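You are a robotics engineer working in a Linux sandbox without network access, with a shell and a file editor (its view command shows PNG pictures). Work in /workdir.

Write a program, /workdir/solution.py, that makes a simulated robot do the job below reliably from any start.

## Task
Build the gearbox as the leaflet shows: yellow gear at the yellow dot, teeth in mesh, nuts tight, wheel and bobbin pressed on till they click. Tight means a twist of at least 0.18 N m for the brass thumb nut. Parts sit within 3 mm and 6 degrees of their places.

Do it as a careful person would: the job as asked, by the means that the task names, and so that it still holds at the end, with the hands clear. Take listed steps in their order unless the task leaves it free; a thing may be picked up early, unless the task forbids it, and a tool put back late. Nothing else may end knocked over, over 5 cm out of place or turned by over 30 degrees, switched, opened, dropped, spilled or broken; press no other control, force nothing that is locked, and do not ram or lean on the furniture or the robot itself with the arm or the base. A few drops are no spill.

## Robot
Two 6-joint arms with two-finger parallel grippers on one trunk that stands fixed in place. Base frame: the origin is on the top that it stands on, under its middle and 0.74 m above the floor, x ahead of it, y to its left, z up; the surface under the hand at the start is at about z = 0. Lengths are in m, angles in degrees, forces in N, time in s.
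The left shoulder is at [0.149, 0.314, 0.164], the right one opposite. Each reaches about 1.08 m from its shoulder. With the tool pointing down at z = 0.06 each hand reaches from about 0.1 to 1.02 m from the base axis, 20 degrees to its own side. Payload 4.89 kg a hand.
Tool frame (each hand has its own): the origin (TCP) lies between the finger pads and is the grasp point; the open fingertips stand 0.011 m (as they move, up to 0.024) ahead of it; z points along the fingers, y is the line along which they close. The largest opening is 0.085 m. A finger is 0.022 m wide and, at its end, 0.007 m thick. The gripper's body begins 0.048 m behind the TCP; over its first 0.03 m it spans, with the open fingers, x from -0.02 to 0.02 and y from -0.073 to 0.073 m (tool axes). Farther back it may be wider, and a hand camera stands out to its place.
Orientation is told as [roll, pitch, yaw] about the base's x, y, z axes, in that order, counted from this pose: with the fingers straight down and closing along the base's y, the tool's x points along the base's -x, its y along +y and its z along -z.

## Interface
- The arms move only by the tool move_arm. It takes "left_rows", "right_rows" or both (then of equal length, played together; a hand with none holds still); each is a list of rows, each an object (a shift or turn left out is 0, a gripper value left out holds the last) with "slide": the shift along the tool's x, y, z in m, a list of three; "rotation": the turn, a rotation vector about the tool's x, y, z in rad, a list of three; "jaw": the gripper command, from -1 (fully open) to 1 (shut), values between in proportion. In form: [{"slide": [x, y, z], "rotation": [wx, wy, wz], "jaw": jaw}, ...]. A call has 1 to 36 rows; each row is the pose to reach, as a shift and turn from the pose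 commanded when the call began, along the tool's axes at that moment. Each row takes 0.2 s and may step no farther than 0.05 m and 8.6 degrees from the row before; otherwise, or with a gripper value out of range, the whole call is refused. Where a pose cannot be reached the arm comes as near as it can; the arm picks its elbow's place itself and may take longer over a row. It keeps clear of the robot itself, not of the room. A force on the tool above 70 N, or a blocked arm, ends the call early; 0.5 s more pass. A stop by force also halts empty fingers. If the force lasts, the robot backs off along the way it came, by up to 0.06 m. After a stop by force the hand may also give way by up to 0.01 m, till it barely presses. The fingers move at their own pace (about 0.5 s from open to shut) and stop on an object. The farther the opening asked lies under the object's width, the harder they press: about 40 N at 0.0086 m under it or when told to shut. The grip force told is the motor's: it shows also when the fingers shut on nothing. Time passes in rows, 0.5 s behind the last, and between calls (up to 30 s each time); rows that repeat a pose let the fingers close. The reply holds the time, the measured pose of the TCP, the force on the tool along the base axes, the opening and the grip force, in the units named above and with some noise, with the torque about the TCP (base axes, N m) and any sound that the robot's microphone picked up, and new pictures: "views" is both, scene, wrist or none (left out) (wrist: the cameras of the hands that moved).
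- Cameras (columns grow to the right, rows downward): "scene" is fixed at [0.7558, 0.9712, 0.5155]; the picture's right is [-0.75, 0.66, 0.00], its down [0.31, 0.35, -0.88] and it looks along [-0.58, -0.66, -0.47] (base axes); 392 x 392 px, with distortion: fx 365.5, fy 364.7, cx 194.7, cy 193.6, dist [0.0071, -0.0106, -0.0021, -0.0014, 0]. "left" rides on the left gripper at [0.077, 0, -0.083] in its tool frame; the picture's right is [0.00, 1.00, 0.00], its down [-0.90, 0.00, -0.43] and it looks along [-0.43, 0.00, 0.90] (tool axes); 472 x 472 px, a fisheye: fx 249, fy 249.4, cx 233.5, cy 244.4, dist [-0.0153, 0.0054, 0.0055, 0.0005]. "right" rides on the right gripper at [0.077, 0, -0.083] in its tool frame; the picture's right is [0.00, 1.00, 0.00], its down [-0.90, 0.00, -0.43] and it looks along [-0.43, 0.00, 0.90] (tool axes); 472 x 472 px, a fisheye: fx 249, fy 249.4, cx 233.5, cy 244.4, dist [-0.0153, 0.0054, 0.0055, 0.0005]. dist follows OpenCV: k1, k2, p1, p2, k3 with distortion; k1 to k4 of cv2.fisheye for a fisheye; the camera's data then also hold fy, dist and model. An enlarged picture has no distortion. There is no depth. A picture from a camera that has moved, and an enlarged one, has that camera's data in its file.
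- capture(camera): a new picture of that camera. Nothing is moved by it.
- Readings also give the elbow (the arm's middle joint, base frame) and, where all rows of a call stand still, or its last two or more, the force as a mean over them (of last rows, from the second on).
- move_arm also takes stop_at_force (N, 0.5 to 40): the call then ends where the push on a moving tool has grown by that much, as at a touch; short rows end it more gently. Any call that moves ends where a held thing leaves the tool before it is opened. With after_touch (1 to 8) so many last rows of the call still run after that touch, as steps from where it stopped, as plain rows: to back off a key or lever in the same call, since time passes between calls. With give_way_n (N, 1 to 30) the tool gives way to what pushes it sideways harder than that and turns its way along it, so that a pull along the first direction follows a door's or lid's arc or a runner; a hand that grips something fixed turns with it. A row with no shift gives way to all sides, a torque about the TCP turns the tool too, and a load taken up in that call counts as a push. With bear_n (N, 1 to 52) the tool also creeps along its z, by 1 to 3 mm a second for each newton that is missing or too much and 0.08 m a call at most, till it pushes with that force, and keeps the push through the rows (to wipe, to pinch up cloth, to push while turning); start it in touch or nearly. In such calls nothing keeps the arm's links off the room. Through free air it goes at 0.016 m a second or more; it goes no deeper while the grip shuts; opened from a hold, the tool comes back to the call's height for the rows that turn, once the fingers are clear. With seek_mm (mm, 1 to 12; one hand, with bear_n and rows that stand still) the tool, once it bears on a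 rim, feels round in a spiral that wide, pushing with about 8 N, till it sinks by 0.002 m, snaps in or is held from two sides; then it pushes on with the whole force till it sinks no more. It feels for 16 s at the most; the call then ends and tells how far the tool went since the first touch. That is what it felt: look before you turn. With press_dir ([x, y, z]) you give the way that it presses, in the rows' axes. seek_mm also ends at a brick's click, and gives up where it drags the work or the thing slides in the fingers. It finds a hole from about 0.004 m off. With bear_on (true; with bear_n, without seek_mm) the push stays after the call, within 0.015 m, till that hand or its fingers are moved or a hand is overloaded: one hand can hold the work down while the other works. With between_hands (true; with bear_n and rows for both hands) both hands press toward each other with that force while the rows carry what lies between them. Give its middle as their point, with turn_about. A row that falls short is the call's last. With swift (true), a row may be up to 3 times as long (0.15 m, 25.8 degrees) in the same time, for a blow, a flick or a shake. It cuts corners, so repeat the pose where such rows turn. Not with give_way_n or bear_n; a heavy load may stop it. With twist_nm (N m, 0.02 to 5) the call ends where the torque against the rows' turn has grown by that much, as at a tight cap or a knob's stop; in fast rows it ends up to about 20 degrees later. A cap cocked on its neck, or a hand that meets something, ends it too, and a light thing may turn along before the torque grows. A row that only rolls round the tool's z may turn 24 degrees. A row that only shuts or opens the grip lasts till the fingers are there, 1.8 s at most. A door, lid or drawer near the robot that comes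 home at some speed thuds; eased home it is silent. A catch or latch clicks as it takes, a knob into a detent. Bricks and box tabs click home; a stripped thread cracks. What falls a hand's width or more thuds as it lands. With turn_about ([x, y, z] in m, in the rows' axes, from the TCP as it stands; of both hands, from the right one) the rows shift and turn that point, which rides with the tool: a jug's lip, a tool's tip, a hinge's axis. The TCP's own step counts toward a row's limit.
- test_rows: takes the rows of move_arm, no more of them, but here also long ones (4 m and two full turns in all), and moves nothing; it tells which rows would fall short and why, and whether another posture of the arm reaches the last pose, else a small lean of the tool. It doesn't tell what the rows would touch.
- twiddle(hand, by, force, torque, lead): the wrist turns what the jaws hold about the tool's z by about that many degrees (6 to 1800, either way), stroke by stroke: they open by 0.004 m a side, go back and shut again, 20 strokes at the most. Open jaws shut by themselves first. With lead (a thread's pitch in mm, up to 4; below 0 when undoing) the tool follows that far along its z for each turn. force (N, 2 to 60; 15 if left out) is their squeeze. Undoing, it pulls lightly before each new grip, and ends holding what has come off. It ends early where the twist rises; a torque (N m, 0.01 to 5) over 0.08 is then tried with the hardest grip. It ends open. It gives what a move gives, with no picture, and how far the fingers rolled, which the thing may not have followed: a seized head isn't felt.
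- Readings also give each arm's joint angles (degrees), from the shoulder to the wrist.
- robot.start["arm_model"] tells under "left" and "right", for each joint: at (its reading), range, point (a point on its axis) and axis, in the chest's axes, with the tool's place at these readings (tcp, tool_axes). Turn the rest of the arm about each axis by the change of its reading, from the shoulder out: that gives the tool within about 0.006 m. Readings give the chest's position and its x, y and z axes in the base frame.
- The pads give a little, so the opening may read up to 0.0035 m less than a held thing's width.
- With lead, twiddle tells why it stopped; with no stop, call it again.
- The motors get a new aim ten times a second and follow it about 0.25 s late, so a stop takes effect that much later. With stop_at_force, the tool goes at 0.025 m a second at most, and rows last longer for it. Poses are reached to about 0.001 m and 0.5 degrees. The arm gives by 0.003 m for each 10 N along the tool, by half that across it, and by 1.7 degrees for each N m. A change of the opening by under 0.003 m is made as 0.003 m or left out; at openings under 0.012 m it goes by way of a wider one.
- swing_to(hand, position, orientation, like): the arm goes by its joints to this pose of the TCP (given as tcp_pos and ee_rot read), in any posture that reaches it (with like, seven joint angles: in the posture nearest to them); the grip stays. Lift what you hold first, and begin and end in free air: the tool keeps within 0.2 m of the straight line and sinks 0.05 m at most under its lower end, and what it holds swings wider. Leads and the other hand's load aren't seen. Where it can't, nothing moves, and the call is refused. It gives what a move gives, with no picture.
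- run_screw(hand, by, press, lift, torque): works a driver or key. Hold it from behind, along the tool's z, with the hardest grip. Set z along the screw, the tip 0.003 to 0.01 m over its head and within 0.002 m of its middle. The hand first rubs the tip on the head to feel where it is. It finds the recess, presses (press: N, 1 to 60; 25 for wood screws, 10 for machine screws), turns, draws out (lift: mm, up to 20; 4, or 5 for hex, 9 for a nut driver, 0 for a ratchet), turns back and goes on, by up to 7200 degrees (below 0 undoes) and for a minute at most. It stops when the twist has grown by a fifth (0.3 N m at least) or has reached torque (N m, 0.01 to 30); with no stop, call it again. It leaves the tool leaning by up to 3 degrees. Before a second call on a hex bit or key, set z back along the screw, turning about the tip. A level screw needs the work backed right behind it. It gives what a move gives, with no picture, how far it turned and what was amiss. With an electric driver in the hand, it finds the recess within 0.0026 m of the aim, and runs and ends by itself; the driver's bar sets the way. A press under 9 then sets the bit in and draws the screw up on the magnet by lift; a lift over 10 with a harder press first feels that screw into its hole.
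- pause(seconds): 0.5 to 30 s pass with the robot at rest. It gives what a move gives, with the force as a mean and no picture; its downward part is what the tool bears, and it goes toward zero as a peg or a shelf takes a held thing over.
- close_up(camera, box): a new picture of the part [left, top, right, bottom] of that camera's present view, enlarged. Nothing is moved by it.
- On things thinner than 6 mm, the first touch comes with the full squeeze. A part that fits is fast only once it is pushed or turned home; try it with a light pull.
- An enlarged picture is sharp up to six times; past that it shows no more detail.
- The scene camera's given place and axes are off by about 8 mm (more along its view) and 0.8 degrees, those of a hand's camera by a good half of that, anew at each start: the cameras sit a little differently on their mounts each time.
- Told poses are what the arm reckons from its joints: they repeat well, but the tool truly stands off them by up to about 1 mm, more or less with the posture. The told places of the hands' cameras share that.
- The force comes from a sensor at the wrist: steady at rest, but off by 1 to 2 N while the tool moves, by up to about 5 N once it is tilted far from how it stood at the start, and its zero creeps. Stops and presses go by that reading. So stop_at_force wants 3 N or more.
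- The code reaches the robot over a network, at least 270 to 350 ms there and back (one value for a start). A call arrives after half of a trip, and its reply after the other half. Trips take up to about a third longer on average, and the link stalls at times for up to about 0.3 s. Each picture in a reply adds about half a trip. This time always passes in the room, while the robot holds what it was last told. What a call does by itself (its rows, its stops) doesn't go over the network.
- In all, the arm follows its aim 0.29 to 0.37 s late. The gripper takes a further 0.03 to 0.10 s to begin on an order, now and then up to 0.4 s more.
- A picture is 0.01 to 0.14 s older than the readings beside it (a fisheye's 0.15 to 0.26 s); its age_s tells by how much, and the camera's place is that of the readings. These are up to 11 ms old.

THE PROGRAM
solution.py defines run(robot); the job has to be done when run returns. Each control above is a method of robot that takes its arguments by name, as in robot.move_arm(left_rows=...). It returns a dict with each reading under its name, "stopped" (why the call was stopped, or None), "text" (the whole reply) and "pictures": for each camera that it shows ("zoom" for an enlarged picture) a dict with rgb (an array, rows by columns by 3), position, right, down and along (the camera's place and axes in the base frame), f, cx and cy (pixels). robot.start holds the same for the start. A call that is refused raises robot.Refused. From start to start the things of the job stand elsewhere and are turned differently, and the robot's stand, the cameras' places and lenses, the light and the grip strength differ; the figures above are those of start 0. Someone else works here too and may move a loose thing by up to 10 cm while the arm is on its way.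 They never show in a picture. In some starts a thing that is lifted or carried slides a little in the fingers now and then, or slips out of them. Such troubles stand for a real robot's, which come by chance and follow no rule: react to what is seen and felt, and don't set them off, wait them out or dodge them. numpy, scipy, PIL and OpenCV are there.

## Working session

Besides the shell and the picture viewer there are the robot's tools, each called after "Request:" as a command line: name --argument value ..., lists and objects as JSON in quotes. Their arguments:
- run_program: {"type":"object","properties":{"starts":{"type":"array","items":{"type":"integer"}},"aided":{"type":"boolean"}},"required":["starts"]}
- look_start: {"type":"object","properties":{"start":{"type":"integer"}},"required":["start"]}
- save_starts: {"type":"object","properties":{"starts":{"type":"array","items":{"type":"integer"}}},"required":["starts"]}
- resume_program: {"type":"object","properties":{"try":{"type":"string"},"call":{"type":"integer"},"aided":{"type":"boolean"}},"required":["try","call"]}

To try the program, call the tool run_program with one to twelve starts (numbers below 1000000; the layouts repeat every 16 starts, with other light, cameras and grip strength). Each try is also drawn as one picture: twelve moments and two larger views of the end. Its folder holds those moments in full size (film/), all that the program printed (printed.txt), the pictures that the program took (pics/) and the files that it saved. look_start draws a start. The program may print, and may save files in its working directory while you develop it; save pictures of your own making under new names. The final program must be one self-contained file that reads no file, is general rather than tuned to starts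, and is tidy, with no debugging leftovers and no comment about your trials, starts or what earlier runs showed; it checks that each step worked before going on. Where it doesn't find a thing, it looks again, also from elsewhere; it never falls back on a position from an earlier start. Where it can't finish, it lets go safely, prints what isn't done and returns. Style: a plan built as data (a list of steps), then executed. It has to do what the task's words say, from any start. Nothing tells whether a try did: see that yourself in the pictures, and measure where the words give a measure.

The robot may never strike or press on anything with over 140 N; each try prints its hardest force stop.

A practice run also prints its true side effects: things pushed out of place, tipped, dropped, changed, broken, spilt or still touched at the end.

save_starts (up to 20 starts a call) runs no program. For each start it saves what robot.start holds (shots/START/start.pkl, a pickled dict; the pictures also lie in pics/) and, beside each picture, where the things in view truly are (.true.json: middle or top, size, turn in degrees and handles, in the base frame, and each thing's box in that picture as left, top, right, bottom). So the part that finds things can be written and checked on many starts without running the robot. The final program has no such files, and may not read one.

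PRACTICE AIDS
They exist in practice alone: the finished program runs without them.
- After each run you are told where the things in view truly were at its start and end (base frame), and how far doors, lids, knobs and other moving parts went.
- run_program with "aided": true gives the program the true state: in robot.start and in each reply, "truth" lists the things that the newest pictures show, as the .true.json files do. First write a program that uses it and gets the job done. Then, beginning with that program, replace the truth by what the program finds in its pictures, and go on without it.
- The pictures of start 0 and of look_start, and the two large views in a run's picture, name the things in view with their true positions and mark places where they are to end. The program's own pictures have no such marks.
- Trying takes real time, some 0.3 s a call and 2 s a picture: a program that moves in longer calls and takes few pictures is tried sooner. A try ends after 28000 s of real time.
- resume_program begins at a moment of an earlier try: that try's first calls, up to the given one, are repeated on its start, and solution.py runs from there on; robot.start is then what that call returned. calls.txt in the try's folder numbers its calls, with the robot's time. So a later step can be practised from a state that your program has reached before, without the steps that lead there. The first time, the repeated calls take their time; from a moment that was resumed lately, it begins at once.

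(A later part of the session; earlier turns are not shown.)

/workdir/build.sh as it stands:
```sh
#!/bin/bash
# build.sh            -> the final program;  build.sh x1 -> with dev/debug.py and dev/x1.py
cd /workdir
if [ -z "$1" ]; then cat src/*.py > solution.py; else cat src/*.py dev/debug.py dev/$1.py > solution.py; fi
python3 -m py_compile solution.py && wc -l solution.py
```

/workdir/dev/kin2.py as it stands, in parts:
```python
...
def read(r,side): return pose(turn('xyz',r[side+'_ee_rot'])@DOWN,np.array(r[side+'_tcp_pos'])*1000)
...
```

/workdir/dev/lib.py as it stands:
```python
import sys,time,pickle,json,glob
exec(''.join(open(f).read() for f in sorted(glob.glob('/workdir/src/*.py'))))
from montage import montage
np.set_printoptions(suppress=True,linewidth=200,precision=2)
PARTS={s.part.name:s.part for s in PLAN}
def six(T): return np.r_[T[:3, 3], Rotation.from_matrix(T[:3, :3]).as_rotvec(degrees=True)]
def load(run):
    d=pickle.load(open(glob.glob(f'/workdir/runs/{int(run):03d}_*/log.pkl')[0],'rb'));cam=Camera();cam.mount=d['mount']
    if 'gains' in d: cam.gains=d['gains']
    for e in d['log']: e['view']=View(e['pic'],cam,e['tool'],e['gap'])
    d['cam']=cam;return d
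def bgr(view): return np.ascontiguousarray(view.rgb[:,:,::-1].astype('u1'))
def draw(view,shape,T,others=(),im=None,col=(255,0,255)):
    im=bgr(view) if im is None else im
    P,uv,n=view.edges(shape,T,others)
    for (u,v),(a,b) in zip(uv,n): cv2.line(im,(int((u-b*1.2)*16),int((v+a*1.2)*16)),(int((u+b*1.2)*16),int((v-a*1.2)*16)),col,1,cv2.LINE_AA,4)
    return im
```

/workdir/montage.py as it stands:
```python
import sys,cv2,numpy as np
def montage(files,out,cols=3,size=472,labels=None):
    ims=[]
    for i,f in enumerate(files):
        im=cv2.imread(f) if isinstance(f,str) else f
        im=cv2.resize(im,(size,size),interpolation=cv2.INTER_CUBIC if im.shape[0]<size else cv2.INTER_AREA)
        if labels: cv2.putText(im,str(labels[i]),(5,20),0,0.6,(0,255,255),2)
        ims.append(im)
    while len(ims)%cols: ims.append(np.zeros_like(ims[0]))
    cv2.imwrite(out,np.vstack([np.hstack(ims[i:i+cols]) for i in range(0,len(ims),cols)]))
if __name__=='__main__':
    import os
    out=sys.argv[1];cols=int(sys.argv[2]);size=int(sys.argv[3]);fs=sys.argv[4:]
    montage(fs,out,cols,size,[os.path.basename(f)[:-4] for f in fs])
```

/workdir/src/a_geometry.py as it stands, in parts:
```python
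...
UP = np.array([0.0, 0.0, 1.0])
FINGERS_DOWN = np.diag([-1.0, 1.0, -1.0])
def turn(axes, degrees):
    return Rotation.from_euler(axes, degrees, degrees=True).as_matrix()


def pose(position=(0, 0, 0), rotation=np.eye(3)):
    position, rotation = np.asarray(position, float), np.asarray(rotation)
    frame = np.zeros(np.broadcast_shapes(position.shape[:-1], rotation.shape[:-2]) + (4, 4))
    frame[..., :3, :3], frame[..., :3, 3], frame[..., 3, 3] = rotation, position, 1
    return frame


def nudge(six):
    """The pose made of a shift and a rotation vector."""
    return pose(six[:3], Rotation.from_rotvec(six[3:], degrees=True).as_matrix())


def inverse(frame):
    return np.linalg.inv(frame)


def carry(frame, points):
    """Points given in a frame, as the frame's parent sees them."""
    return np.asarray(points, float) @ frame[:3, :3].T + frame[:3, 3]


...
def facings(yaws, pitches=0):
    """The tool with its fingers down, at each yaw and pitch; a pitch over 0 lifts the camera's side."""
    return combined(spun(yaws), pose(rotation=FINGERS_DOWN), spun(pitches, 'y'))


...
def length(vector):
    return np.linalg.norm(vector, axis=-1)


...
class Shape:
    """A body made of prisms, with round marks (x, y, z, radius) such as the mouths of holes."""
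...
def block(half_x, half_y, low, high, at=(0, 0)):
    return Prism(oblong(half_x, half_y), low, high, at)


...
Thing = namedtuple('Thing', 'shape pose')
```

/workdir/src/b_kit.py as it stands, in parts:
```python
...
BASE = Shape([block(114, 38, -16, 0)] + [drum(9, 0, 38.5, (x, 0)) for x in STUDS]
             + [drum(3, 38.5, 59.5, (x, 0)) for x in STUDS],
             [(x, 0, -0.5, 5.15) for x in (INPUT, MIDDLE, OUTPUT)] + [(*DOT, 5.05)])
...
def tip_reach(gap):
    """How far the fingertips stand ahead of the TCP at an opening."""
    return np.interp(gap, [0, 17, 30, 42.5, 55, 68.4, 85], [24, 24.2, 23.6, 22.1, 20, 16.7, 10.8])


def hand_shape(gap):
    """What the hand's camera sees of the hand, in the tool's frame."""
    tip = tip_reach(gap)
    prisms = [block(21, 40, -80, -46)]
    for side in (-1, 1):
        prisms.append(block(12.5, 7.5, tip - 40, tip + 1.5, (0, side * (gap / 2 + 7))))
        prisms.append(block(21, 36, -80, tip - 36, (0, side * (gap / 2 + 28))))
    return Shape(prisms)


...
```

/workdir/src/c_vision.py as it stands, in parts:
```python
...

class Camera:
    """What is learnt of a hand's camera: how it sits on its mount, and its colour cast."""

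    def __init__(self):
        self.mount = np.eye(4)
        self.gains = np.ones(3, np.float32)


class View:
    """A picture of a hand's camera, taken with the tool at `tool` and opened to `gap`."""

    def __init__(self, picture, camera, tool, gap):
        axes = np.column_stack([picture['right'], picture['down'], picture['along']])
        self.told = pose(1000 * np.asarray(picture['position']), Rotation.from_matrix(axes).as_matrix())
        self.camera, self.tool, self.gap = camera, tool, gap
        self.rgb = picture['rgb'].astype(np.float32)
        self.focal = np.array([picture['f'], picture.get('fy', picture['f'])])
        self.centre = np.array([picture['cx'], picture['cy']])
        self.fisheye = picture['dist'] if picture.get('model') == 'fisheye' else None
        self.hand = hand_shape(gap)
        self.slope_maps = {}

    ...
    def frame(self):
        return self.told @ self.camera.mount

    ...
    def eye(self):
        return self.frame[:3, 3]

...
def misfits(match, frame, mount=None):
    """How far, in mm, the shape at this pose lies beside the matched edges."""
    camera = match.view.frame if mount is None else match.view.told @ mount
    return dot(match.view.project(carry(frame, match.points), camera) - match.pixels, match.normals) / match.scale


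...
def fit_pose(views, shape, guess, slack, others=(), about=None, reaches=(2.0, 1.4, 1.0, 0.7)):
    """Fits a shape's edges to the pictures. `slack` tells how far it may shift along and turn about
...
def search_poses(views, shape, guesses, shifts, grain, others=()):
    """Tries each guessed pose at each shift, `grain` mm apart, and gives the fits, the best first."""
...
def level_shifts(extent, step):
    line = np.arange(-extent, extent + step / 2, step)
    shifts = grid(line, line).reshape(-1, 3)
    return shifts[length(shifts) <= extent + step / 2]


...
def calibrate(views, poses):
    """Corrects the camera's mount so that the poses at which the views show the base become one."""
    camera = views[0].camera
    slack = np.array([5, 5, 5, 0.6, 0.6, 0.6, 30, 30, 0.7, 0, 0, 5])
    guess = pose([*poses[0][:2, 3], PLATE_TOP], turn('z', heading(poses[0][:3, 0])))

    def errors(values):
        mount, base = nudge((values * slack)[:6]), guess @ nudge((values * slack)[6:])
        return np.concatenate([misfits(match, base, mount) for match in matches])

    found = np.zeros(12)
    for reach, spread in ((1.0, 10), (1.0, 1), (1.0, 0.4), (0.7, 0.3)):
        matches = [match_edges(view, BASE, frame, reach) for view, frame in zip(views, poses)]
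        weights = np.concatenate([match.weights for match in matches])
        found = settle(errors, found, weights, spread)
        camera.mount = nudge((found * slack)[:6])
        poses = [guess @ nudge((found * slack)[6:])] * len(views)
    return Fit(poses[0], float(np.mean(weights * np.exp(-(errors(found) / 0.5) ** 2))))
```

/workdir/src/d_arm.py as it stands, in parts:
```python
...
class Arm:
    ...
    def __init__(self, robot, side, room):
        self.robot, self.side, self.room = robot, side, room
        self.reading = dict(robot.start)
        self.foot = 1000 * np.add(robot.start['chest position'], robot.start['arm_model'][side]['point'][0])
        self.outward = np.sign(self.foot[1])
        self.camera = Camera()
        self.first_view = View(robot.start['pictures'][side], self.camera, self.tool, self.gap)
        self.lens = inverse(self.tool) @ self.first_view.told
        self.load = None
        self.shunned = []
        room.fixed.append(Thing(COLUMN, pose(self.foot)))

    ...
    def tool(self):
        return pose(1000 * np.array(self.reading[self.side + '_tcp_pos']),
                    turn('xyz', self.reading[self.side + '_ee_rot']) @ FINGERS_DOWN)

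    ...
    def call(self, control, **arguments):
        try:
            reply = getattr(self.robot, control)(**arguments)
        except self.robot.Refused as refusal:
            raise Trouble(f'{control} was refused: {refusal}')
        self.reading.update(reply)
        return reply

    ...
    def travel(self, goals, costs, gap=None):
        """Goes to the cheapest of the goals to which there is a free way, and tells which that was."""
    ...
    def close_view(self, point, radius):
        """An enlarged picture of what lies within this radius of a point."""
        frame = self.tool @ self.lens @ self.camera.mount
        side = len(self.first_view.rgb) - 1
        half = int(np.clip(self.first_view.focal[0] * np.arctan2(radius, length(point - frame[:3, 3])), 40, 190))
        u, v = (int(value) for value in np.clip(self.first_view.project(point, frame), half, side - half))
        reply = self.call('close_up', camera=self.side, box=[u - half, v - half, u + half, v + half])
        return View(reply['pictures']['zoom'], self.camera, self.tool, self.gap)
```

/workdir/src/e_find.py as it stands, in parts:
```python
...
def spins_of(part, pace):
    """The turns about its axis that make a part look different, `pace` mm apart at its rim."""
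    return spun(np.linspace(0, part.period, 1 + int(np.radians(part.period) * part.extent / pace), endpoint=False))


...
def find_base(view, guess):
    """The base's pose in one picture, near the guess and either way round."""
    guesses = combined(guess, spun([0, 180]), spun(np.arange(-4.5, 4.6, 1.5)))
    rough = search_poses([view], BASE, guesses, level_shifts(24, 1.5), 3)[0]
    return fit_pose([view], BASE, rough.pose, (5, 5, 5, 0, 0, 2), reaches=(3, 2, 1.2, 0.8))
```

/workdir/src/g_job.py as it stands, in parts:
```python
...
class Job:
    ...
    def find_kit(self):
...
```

View /workdir/pics/a.png

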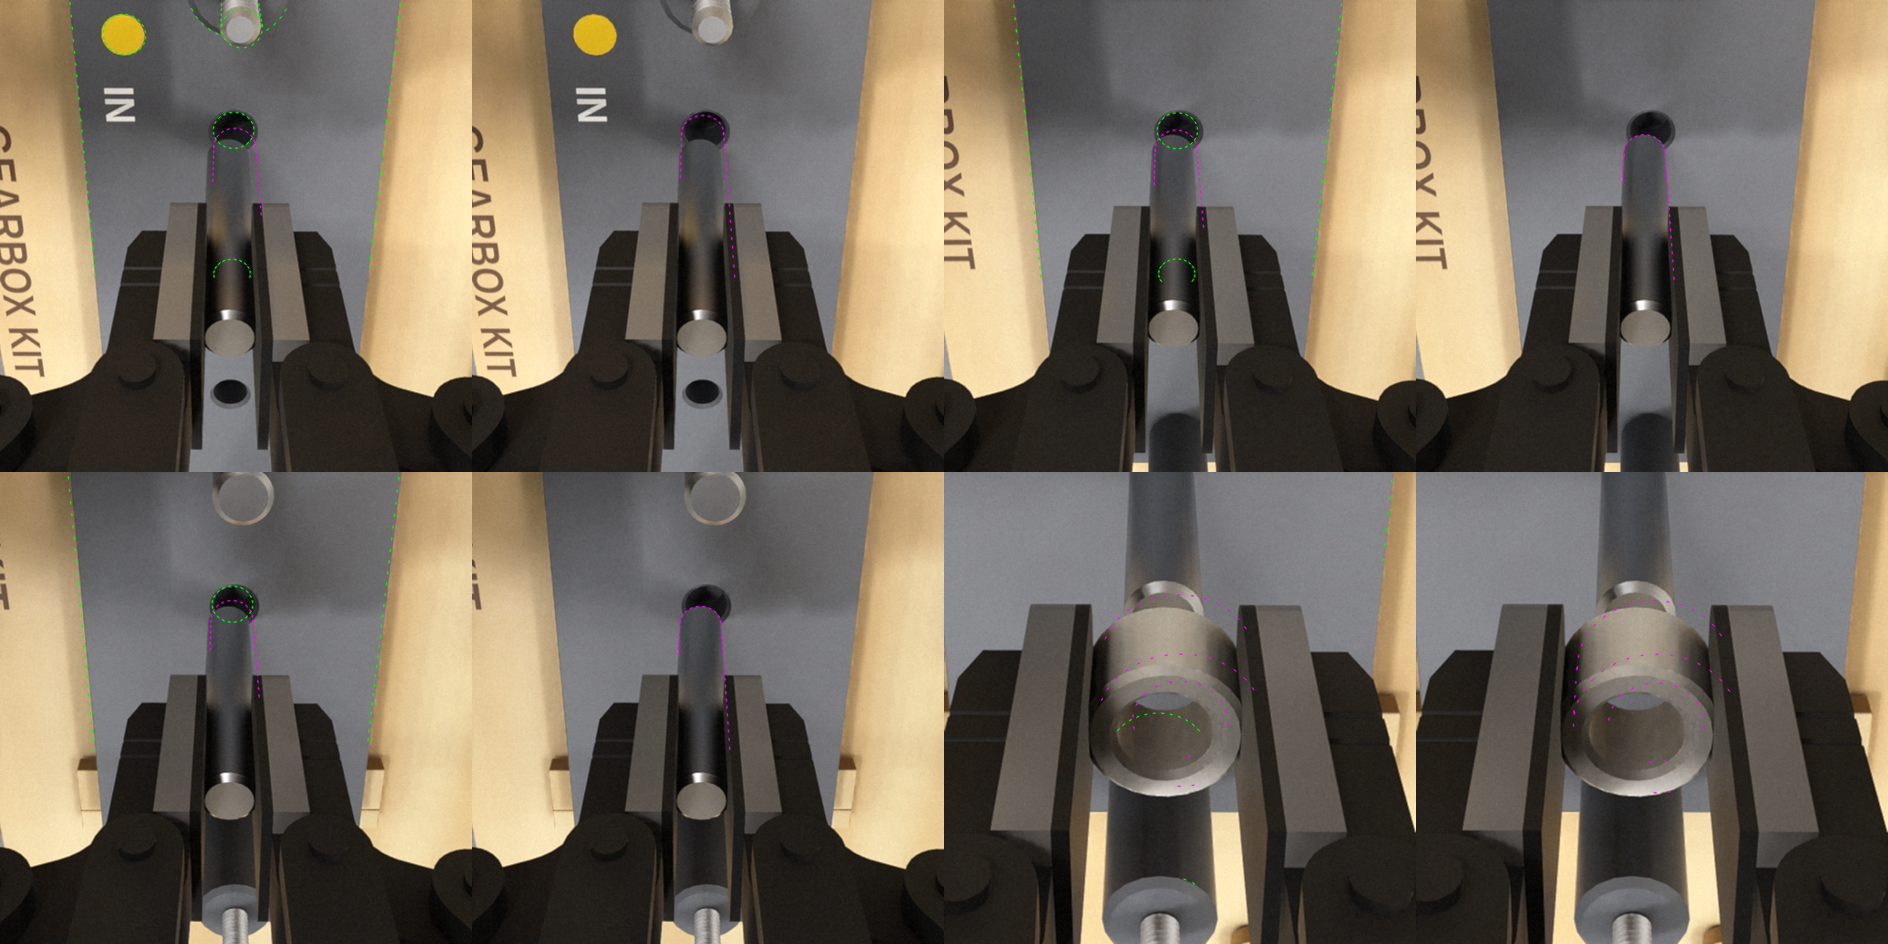

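```bash
cd /workdir && python3 - <<'EOF'
p='src/b_kit.py';s=open(p).read()
s=s.replace('''        prisms.append(block(12.5, 7.5, tip - 40, tip + 1.5, (0, side * (gap / 2 + 7))))
        prisms.append(block(21, 36, -80, tip - 36, (0, side * (gap / 2 + 28))))''','''        prisms.append(block(12, 7.5, tip - 40, tip + 1.5, (0, side * (gap / 2 + 7.5))))
        prisms.append(block(20, 30, -80, tip - 38, (0, side * (gap / 2 + 31))))''')
open(p,'w').write(s)
EOF
cat > dev/t3.py <<'EOF'
exec(open('dev/lib.py').read())
d=load(9);ims=[];L=d['log']
for i,e in enumerate(L):
    if e['load']:
        v=e['view'];p=PARTS[e['load'][0]];Lo=e['load'][1];T=v.tool@Lo
        print(e['n'],p.name,'foot',Lo[:3,3],'axis',Lo[:3,2]*57.3)
        about=pose(carry(T,(p.tips+4)*UP),v.tool[:3,:3])
        g=search_poses([v],p,[T],level_shifts(4,.5),1)[0].pose
        for sl in((3,3,.3,.3,.3,0),(3,3,.3,1,3,0),(3,3,3,1,3,0)):
            f=fit_pose([v],p,g,sl,about=about,reaches=(1.2,.8,.6));N=inverse(v.tool)@f.pose
            print('    fit foot',N[:3,3],'axis',N[:3,2]*57.3,round(f.support,2))
        ims.append(draw(v,p,f.pose))
        w=L[i-1]['view'];t=[t for t in w and L[i-1]['truth'] if t['name']==p.name]
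        c=min((1000*np.array(x['centre']) for x in t),key=lambda c:length(c-w.tool[:3,3]))
        g=search_poses([w],p,[pose(c-p.middle+[0,0,-1.03])],level_shifts(4,.5),1)[0].pose
        f=fit_pose([w],p,g,(1,1,0,0,0,0));print('    hover',f.pose[:3,3]+p.middle-c,f.support);ims.append(draw(w,p,f.pose))
montage(ims,'pics/a.png',4,472)
EOF
rm -f pics/a.png; python3 dev/t3.py
```

```text
83 steel axle foot [ 0.33  0.04 61.83] axis [ -0.   -0.1 -57.3]
    fit foot [-2.57 -1.52 61.75] axis [  0.03   0.16 -57.3 ] 0.7
    fit foot [-2.59 -1.54 61.75] axis [  0.07   0.2  -57.3 ] 0.69
    fit foot [-2.04 -1.54 60.66] axis [  0.52   0.1  -57.3 ] 0.71
    hover [-0.19 -1.69 -1.03] 0.6232763435305513
94 steel axle foot [ 0.23 -0.26 62.83] axis [  0.2   0.2 -57.3]
    fit foot [-1.03 -1.16 62.86] axis [  0.28   0.12 -57.3 ] 0.68
    fit foot [-1.03 -1.03 62.84] axis [  0.4   -0.78 -57.29] 0.73
    fit foot [-1.24 -1.03 63.26] axis [  0.24  -0.75 -57.29] 0.73
    hover [ 2.72 -1.68 -1.03] 0.47581104335822705
105 steel axle foot [-0.08 -0.25 62.63] axis [  0.2   0.1 -57.3]
    fit foot [-1.68 -1.03 62.72] axis [  0.26  -0.76 -57.29] 0.73
    fit foot [-1.62 -0.9  62.71] axis [ -0.71  -1.26 -57.28] 0.71
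    fit foot [-3.17 -0.95 65.81] axis [ -2.15  -0.86 -57.25] 0.69
    hover [-0.53 -1.24 -1.03] 0.6308459258767152
116 white spacer foot [-0.2   0.09 26.83] axis [ -0.    0.1 -57.3]
    fit foot [-1.79 -1.69 26.94] axis [  0.16   0.14 -57.3 ] 0.68
    fit foot [-1.96 -1.68 26.97] axis [  1.04   0.26 -57.29] 0.69
    fit foot [-2.62 -1.63 27.73] axis [  1.4    0.09 -57.28] 0.69
    hover [-0.84 -1.81 -1.03] 0.8893127531887696
```

View /workdir/pics/a.png

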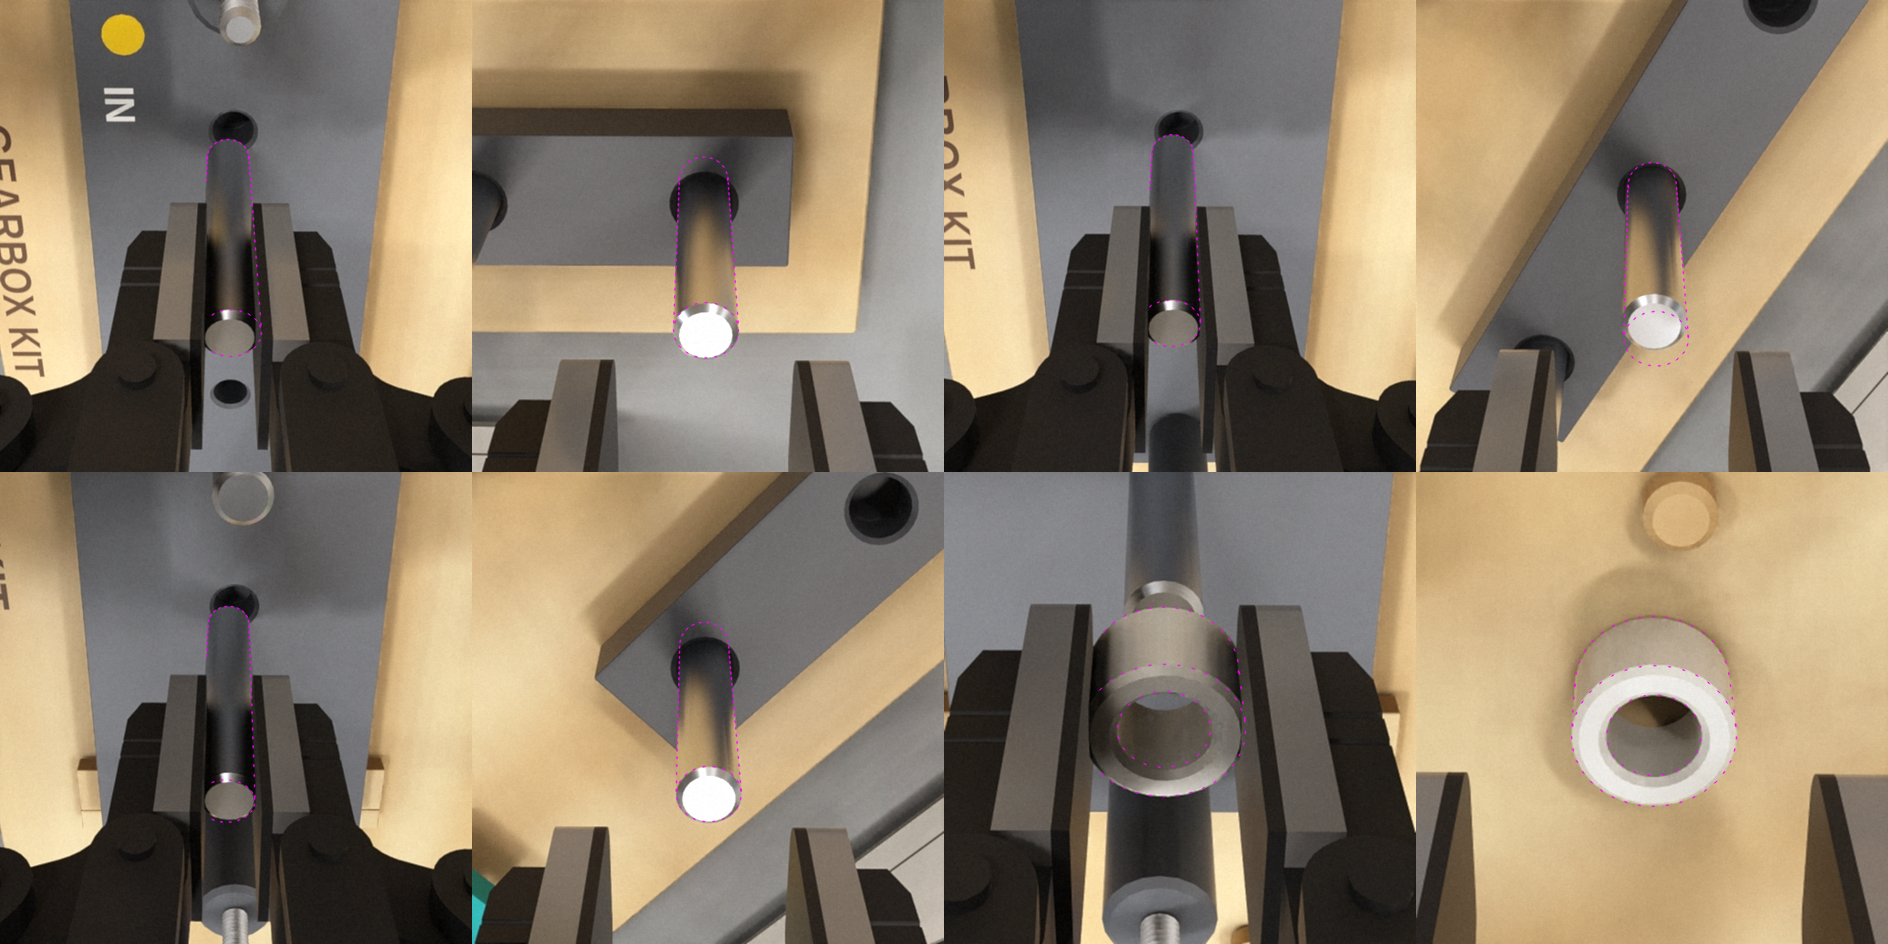

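```bash
cd /workdir && cat > dev/t4.py <<'EOF'
exec(open('dev/lib.py').read())
d=load(9);ims=[];L=d['log']
def pads(gap,th=7.5,ln=37.5):
    t=tip_reach(gap);return Shape([block(11,th/2,t-ln,t,(0,s*(gap/2+th/2))) for s in(-1,1)])
def go(v,name):
    v.hand=Shape([block(1,1,-500,-499)]);sh=pads(v.gap)
    g=search_poses([v],sh,[v.tool],level_shifts(4,.5),1)[0].pose
    for sl in((3,3,.01,0,0,0),(3,3,3,0,0,0)):
        f=fit_pose([v],sh,g,sl,reaches=(1.2,.8,.6));print(name,round(v.gap,1),six(inverse(v.tool)@f.pose)[:3],round(f.support,2))
    ims.append(draw(v,sh,f.pose))
for i in(0,3):go(L[i]['view'],'r')
for i,e in enumerate(L):
    if e['load']:
        go(L[i-1]['view'],'hover');v=e['view']
        f=fit_pose([v],BASE,d['base'],(2,2,0,0,0,.2),others=[Thing(PARTS[e['load'][0]],v.tool@e['load'][1])]);print('   base in hover view',six(inverse(d['base'])@f.pose),f.support)
for i in range(5):
    v=L[i]['view'];f=fit_pose([v],BASE,d['base'],(2,2,2,1,1,1));print('   base',six(inverse(d['base'])@f.pose),f.support)
M=pickle.load(open('/workdir/runs/005_start13/log.pkl','rb'));cam=Camera();cam.mount=nudge(np.array([-2.61,-5.03,-2.19,-.486,-.2,.123]))
def rd(r,side): return pose(np.array(r[side+'_tcp_pos'])*1000,turn('xyz',r[side+'_ee_rot'])@FINGERS_DOWN)
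for i in(2,4):go(View(M[i][2]['zoom'],cam,rd(M[i][1],'left'),M[i][1]['left_finger_gap']*1000),'l')
montage(ims,'pics/a.png',4,472)
EOF
rm -f pics/a.png; python3 dev/t4.py
```

```text
r 85.2 [-1.72 -1.64  0.01] 0.36
r 85.2 [-1.78 -1.59  0.81] 0.4
r 85.2 [-0.71  0.83 -0.  ] 0.35
r 85.2 [-0.74  0.9   0.98] 0.39
hover 23.2 [-0.29 -0.8   0.  ] 0.69
hover 23.2 [-2.   -0.71  2.69] 0.9
   base in hover view [-0.17 -0.1   0.    0.    0.    0.05] 0.816014549352662
hover 23.2 [-2.18 -1.53  0.01] 0.74
hover 23.2 [-2.97 -1.44  1.88] 0.82
   base in hover view [ 0.07  0.32  0.    0.    0.   -0.11] 0.7902232376540386
hover 23.6 [-1.28 -1.62 -0.  ] 0.65
hover 23.6 [-2.88 -1.51  2.76] 0.89
   base in hover view [-0.15  0.52  0.    0.    0.   -0.09] 0.7694913847252881
hover 31.2 [-0.81 -1.56 -0.  ] 0.98
hover 31.2 [-0.95 -1.56  0.21] 0.98
   base in hover view [ 0.28  0.2   0.    0.    0.   -0.07] 0.7449722686373256
   base [-0.18 -0.02  0.18  0.11  0.18  0.04] 0.6586838904851168
   base [ 0.17 -0.02 -0.24 -0.07  0.02 -0.  ] 0.627158290639943
   base [-0.13  0.14 -0.22 -0.1  -0.04  0.04] 0.5714760260932803
   base [ 0.29  0.07  0.15  0.07 -0.29 -0.02] 0.5819936262996317
   base [-0.09 -0.1   0.18 -0.24 -0.11 -0.04] 0.6441726347497952
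l 85.1 [-0.35  0.02  0.  ] 0.38
l 85.1 [-0.34  0.02 -0.68] 0.49
l 85.1 [-0.1   0.21 -0.  ] 0.41
l 85.1 [-0.19  0.1  -0.54] 0.47
```

View /workdir/pics/a.png

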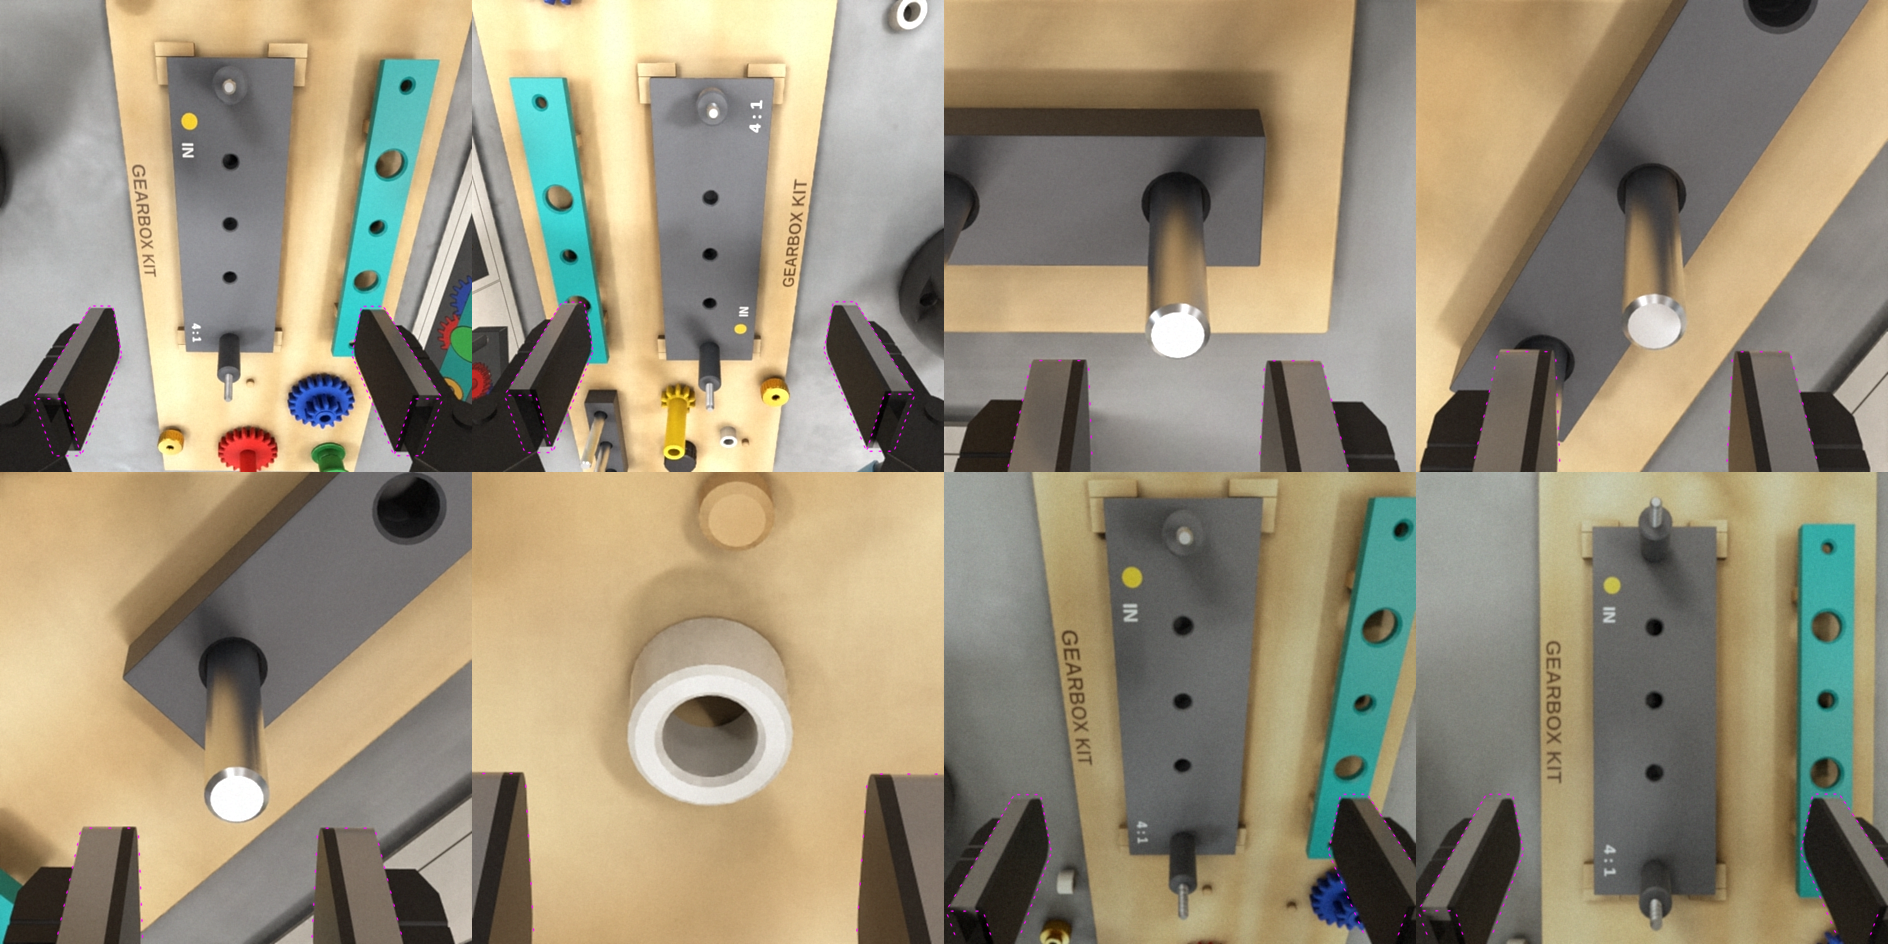

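```bash
cd /workdir && cat > dev/t5.py <<'EOF'
exec(open('dev/lib.py').read())
d=load(9);L=d['log']
ref=inverse(L[0]['view'].tool)@L[0]['view'].told
for e in L[:5]+L[-12:]:
    v=e['view'];print(e['n'],(inverse(v.tool)@v.told)[:3,3],six(inverse(ref)@inverse(v.tool)@v.told)[3:],e['pic'].get('age_s'))
EOF
python3 dev/t5.py; sed -n 76,90p runs/009_start8/calls.txt
```

```text
3 [ 76.37  -1.29 -82.03] [-0.  0.  0.] 0.234
5 [ 75.72  -1.25 -82.15] [-0.02 -0.06  0.06] 0.225
7 [ 77.6   -0.46 -81.75] [ 0.07 -0.01  0.04] 0.231
9 [ 77.23   1.14 -81.86] [0.09 0.11 0.13] 0.226
11 [ 76.89   1.69 -82.13] [0.04 0.06 0.06] 0.238
69 [ 76.23  -1.43 -81.8 ] [-0.02  0.02  0.03] 0.245
71 [ 75.54  -0.97 -82.55] [-0.1  -0.05 -0.01] 0.249
73 [ 76.59  -1.56 -81.73] [ 0.02 -0.07  0.04] 0.233
75 [ 75.82  -1.26 -82.57] [-0.05 -0.04  0.03] 0.227
78 [ 78.13  -0.63 -81.9 ] [ 0.07 -0.    0.02] 0.238
83 [ 76.3   -1.47 -82.03] [-0.03  0.   -0.01] 0.228
89 [ 76.83  -1.31 -81.86] [-0.01 -0.01  0.03] 0.226
94 [ 76.57  -1.01 -81.98] [-0.1  -0.05  0.  ] 0.219
100 [ 77.24  -1.4  -81.67] [ 0.03 -0.01  0.05] 0.247
105 [ 76.36  -1.12 -81.91] [-0.06  0.   -0.01] 0.241
111 [ 77.62  -1.32 -81.9 ] [ 0.05 -0.04 -0.  ] 0.226
116 [ 76.51  -1.4  -81.9 ] [-0.03  0.02  0.01] 0.231
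76 153.0 s move_arm
77 155.2 s move_arm
78 155.5 s close_up
79 158.8 s move_arm
80 160.2 s move_arm
81 162.1 s move_arm
82 166.9 s move_arm
83 167.2 s close_up
84 168.8 s move_arm
85 170.2 s move_arm
86 171.6 s move_arm
87 173.5 s move_arm
88 176.1 s move_arm
89 176.4 s close_up
90 179.7 s move_arm
```

```bash
cd /workdir && cat > dev/t6.py <<'EOF'
exec(open('dev/lib.py').read())
d=load(9);L=d['log']
orig=[e['view'].told.copy() for e in L];seat=inverse(L[0]['tool'])@orig[0]
for mode in('told','tool','mixed'):
    d['cam'].mount=np.eye(4)
    for e,o in zip(L,orig):
        v=e['view']
        v.told=o if mode=='told' else v.tool@seat if mode=='tool' else pose(v.tool[:3,3]+o[:3,:3]@seat[:3,:3].T@seat[:3,3],o[:3,:3])
    V=[e['view'] for e in L[:5]];f=calibrate(V,[find_base(v,d['base']).pose for v in V]);B=f.pose
    print(mode,six(B),round(f.support,3),(seat@d['cam'].mount)[:3,3],six(d['cam'].mount)[3:])
    print('  base res',[six(inverse(B)@fit_pose([v],BASE,B,(2,2,0,0,0,1)).pose)[:2] for v in V])
    z0=B[2,3]-30
    for i,e in enumerate(L):
        if e['load']:
            v=e['view'];p=PARTS[e['load'][0]];Lo=e['load'][1].copy();Lo[2,3]-=z0+1.03;T=v.tool@Lo
            g=search_poses([v],p,[T],level_shifts(4,.5),1)[0].pose
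            f=fit_pose([v],p,g,(3,3,.1,.3,.3,0),reaches=(1.2,.8,.6));N=inverse(v.tool)@f.pose
            b=fit_pose([v],BASE,B,(2,2,0,0,0,.2),others=[Thing(p,T)])
            print('  ',p.name,N[:3,3],'base',six(inverse(B)@b.pose)[:2])
    out=[]
    for a,b in zip(L[10:],L[11:]):
        if a['tag'] is b['tag'] and a['tag'][0]=='inspect' and a['tag'][1] not in('steel axle','teal bridge bar'):
            p=PARTS[a['tag'][1]];c=a['tag'][2];vs=[a['view'],b['view']]
            g=search_poses(vs,p,pose(c-p.middle)@spins_of(p,1.5),level_shifts(3,.5),1)[0].pose
            f=fit_pose(vs,p,g,(3,3,3,0,0,3 if p.period else 0));out.append(f.pose[:3,3]+p.middle-c)
    print(np.array(out).T)
EOF
python3 dev/t6.py
```

```text
told [ 268.25 -284.33   29.02    0.      0.    -45.25] 0.593 [ 81.02  -2.74 -85.63] [-0.04  0.22 -0.03]
  base res [array([-0.14, -0.03]), array([ 0.17, -0.01]), array([-0.1 ,  0.13]), array([0.48, 0.05]), array([-0.03, -0.07])]
   steel axle [-2.6  -1.51 61.76] base [-0.17 -0.09]
   steel axle [-1.   -1.15 62.78] base [0.07 0.32]
   steel axle [-1.62 -1.03 62.58] base [-0.14  0.52]
   white spacer [-1.71 -1.68 26.79] base [0.29 0.21]
[[-0.55 -0.99 -0.1  -0.32  0.04  0.05 -0.12 -0.11 -0.2 ]
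 [-1.02 -1.71 -1.29 -1.72 -1.7  -1.46 -2.06 -1.4  -1.94]
 [-1.09 -1.78 -1.8  -0.57 -1.65 -0.85 -1.54 -0.76 -1.37]]
tool [ 268.89 -282.81   29.88    0.      0.    -45.44] 0.606 [ 81.55  -0.45 -86.36] [-0.08  0.04  0.2 ]
  base res [array([ 0.06, -0.03]), array([0.04, 0.02]), array([-0.09, -0.04]), array([ 0.02, -0.01]), array([-0.01,  0.04])]
   steel axle [-1.94  0.38 60.92] base [-0.19 -0.  ]
   steel axle [-0.44  0.47 61.93] base [-0.02  0.38]
   steel axle [-1.03  0.46 61.74] base [-0.12  0.62]
   white spacer [-1.37  0.37 25.94] base [0.56 0.54]
[[-0.24 -0.59 -0.06  0.07  0.81  0.63  0.5   0.65  0.67]
 [ 0.7   0.31  0.31  0.08 -0.17  0.4  -0.49  0.33 -0.07]
 [-0.62 -0.19  0.04  0.72 -0.83  0.07 -0.22  0.28 -0.24]]
mixed [ 268.85 -282.99   29.69    0.      0.    -45.39] 0.596 [ 81.57  -0.72 -86.18] [-0.1   0.08  0.11]
  base res [array([0.04, 0.04]), array([ 0.08, -0.05]), array([-0.15, -0.01]), array([ 0.14, -0.15]), array([-0.  ,  0.14])]
   steel axle [-2.02  0.25 61.11] base [-0.21  0.12]
   steel axle [-0.59  0.27 62.12] base [0.28 0.34]
   steel axle [-1.15  0.32 61.92] base [-0.05  0.59]
   white spacer [-1.46  0.29 26.13] base [0.6  0.59]
[[-0.23 -0.6   0.02  0.07  0.75  0.64  0.47  0.59  0.57]
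 [ 0.61  0.14  0.15 -0.07 -0.26  0.21 -0.61  0.18 -0.22]
 [-0.63 -0.21 -0.29  0.71 -0.88 -0.13 -0.31  0.1  -0.34]]
```

```bash
cd /workdir && python3 - <<'EOF'
p='src/c_vision.py';s=open(p).read()
old=s[s.index("class Camera:"):s.index("        self.rgb = picture")]
s=s.replace(old,'''class Camera:
    """What is known of a hand's camera: its pose in the tool's frame, and its colour cast."""

    def __init__(self, picture, tool):
        axes = Rotation.from_matrix(np.column_stack([picture['right'], picture['down'], picture['along']]))
        self.mount = inverse(tool) @ pose(1000 * np.asarray(picture['position']), axes.as_matrix())
        self.gains = np.ones(3, np.float32)


class View:
    """A picture of a hand's camera, taken with the tool at `tool` and opened to `gap`."""

    def __init__(self, picture, camera, tool, gap):
        self.camera, self.tool, self.gap = camera, tool, gap
''')
s=s.replace("return self.told @ self.camera.mount","return self.tool @ self.camera.mount")
s=s.replace("match.view.told @ mount","match.view.tool @ mount")
s=s.replace("    camera = views[0].camera\n","    camera, told = views[0].camera, views[0].camera.mount\n")
s=s.replace("mount, base = nudge((values * slack)[:6]), guess","mount, base = told @ nudge((values * slack)[:6]), guess")
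s=s.replace("camera.mount = nudge((found","camera.mount = told @ nudge((found")
s=s.replace("30, 30, 0.7, 0, 0, 5","30, 30, 0.5, 0, 0, 5")
open(p,'w').write(s)
p='src/d_arm.py';s=open(p).read()
s=s.replace("self.camera = Camera()","self.camera = Camera(robot.start['pictures'][side], self.tool)")
s=s.replace("        self.lens = inverse(self.tool) @ self.first_view.told\n","")
s=s.replace("self.tool @ self.lens @ self.camera.mount","self.tool @ self.camera.mount").replace("self.lens","self.camera.mount")
open(p,'w').write(s)
p='dev/lib.py';s=open(p).read()
s=s.replace("cam=Camera();cam.mount=d['mount']","cam=Camera(d['log'][0]['pic'],d['log'][0]['tool']);cam.mount=d['mount']")
open(p,'w').write(s)
EOF
cat > dev/x2.py <<'EOF'
def run(robot):
    job = Job(robot); job.find_kit(); arm = job.arm; B = job.room.base
    g = (B @ pose((-7, 0, 150)) @ facings(0)); arm.travel(g, [0], 20)
    aim = np.zeros(3); T0 = arm.tool; arm.call('pause', seconds=1); print('settle', six(inverse(T0) @ arm.tool)); T0 = arm.tool
    def go(d, n=1, hold=0, **k):
        nonlocal aim
        rows = [dict(slide=list(np.array(d) / 1000 * min(i + 1, n) / n)) for i in range(n + hold)]
        r = arm.call('move_arm', right_rows=rows, **k); aim = aim + d
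        e = six(inverse(T0) @ arm.tool) - np.r_[aim, 0, 0, 0]; t = r['time']
        arm.call('pause', seconds=.5); e2 = six(inverse(T0) @ arm.tool) - np.r_[aim, 0, 0, 0]
        print(d, n, hold, k, e, e2[:3], t)
    go([0, 0, 5])
    for d in ([.5, 0, 0], [.5, 0, 0], [-.5, 0, 0], [-.5, 0, 0], [0, .5, 0], [0, .5, 0], [0, -.5, 0], [0, -.5, 0], [3, 0, 0], [-3, 0, 0], [0, 3, 0], [0, -3, 0]): go(d)
    go([0, 0, 10], 2); go([0, 0, 10], 2, stop_at_force=10); go([0, 0, 10], 5, stop_at_force=10); go([0, 0, -30], 3); go([0, 0, 30], 6, stop_at_force=10); go([0, 0, -30], 1, 1)
    go([40, 0, 0], 1); go([-40, 0, 0], 1); go([0, 40, 0], 1); go([0, -40, 0], 1); go([0, 0, 2])
EOF
./build.sh x2
```

```text
1136 solution.py
```

Request:
run_program --starts '[8]'

```text
start 8: the program ran to its end; ended at 76 s after 51 calls; force stops 0; side effects: none; picture: runs/010_start8/film.png
truly, at the start (base frame, m): steel axle middle [0.148, -0.014, 0.048], turned -45.0 degrees; steel axle middle [0.18, -0.046, 0.048], turned -45.0 degrees; steel axle middle [0.212, -0.078, 0.048], turned -45.0 degrees; small yellow gear middle [0.166, -0.138, 0.044], turned -45.0 degrees; blue double gear middle [0.463, -0.35, 0.027], turned -45.0 degrees; white spacer middle [0.289, -0.476, 0.006], turned -92.0 degrees; white spacer middle [0.091, -0.134, 0.02], turned 96.0 degrees; large red gear middle [0.468, -0.454, 0.038], turned -45.0 degrees; teal bridge bar middle [0.343, -0.209, 0.03], turned -45.0 degrees; brass thumb nut middle [0.111, -0.214, 0.022], turned 131.0 degrees; brass thumb nut middle [0.398, -0.498, 0.022], turned 27.0 degrees; black hand wheel middle [0.106, -0.078, 0.023], turned -45.0 degrees; green bobbin middle [0.541, -0.399, 0.029], turned -45.0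 degrees; gearbox leaflet middle [0.431, -0.064, 0.133], turned -46.0 degrees
truly, at the end (base frame, m): steel axle middle [0.148, -0.014, 0.048], turned -45.0 degrees; steel axle middle [0.18, -0.046, 0.048], turned -45.0 degrees; steel axle middle [0.212, -0.078, 0.048], turned -45.0 degrees; small yellow gear middle [0.166, -0.138, 0.044], turned -45.0 degrees; blue double gear middle [0.463, -0.35, 0.027], turned -45.0 degrees; white spacer middle [0.289, -0.476, 0.006], turned -92.0 degrees; white spacer middle [0.091, -0.134, 0.02], turned 96.0 degrees; large red gear middle [0.468, -0.454, 0.038], turned -45.0 degrees; teal bridge bar middle [0.343, -0.209, 0.03], turned -45.0 degrees; brass thumb nut middle [0.111, -0.214, 0.022], turned 131.0 degrees; brass thumb nut middle [0.398, -0.498, 0.022], turned 27.0 degrees; black hand wheel middle [0.106, -0.078, 0.023], turned -45.0 degrees; green bobbin middle [0.541, -0.399, 0.029], turned -45.0 degrees; gearbox base middle [0.269, -0.283, 0.052], turned -45.0 degrees; gearbox kit board middle [0.293, -0.258, 0.015], turned -45.0 degrees; gearbox leaflet middle [0.431, -0.064, 0.133], turned -46.0 degrees
settle [-0.14  0.    0.   -0.    0.   -0.  ]
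[0, 0, 5] 1 0 {} [ 0.02  0.29 -0.   -0.    0.   -0.  ] [ 0.02  0.15 -0.  ] 15.1
[0.5, 0, 0] 1 0 {} [-0.48  0.15 -0.   -0.    0.   -0.  ] [-0.41  0.22 -0.  ] 17.6
[0.5, 0, 0] 1 0 {} [ 0.22  0.08  0.1  -0.    0.   -0.  ] [-0.06  0.08  0.1 ] 20.0
[-0.5, 0, 0] 1 0 {} [ 0.44  0.08  0.1  -0.    0.   -0.  ] [0.44 0.08 0.1 ] 22.4
[-0.5, 0, 0] 1 0 {} [-0.41  0.29 -0.1  -0.    0.   -0.  ] [-0.41  0.29 -0.1 ] 24.9
[0, 0.5, 0] 1 0 {} [-0.41 -0.21  0.   -0.    0.   -0.  ] [-0.41 -0.21  0.  ] 27.3
[0, 0.5, 0] 1 0 {} [ 0.37 -0.21  0.2  -0.    0.   -0.  ] [ 0.37 -0.21  0.2 ] 29.8
[0, -0.5, 0] 1 0 {} [ 0.37  0.29  0.2  -0.    0.   -0.  ] [0.37 0.29 0.2 ] 32.2
[0, -0.5, 0] 1 0 {} [-0.26  0.01  0.2  -0.    0.   -0.  ] [-0.34  0.08  0.2 ] 34.7
[3, 0, 0] 1 0 {} [-0.44  0.15  0.29 -0.    0.   -0.  ] [-0.51  0.22  0.19] 37.1
[-3, 0, 0] 1 0 {} [-0.34  0.22  0.1  -0.    0.   -0.  ] [-0.34  0.22  0.2 ] 39.6
[0, 3, 0] 1 0 {} [-0.55 -0.02  0.2   0.   -0.1   0.  ] [-0.55 -0.02  0.3 ] 42.0
[0, -3, 0] 1 0 {} [-0.48 -0.06  0.6  -0.    0.   -0.  ] [-0.55  0.01  0.5 ] 44.5
[0, 0, 10] 2 0 {} [-0.3  0.1 -0.1 -0.   0.  -0. ] [-0.3  0.1 -0.2] 47.1
[0, 0, 10] 2 0 {'stop_at_force': 10} [-0.55  0.11 -0.2  -0.    0.   -0.  ] [-0.55  0.11 -0.4 ] 49.8
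[0, 0, 10] 5 0 {'stop_at_force': 10} [-0.45  0.48 -0.7  -0.    0.   -0.  ] [-0.38  0.41 -0.7 ] 53.0
[0, 0, -30] 3 0 {} [-0.27  0.15 -0.1  -0.    0.   -0.  ] [-0.34  0.22  0.  ] 55.9
[0, 0, 30] 6 0 {'stop_at_force': 10} [-0.3  0.2  0.3 -0.   0.  -0. ] [-0.3  0.2  0.2] 59.3
[0, 0, -30] 1 1 {} [-0.48 -0.06  0.   -0.    0.   -0.  ] [-0.55  0.01  0.1 ] 62.0
[40, 0, 0] 1 0 {} [-0.74 -0.2   0.06 -0.   -0.2   0.  ] [-0.81 -0.13  0.06] 64.4
[-40, 0, 0] 1 0 {} [-0.34 -0.49  0.1  -0.    0.1  -0.  ] [-0.19 -0.49  0.2 ] 67.0
[0, 40, 0] 1 0 {} [ 0.09  0.38 -0.17  0.1   0.2  -0.  ] [ 0.09  0.24 -0.07] 69.4
[0, -40, 0] 1 0 {} [-0.26  0.01  0.4  -0.2   0.2  -0.  ] [-0.19  0.08  0.5 ] 71.9
[0, 0, 2] 1 0 {} [ 0.09  0.08 -0.5  -0.    0.2  -0.  ] [ 0.09  0.08 -0.5 ] 74.3
```

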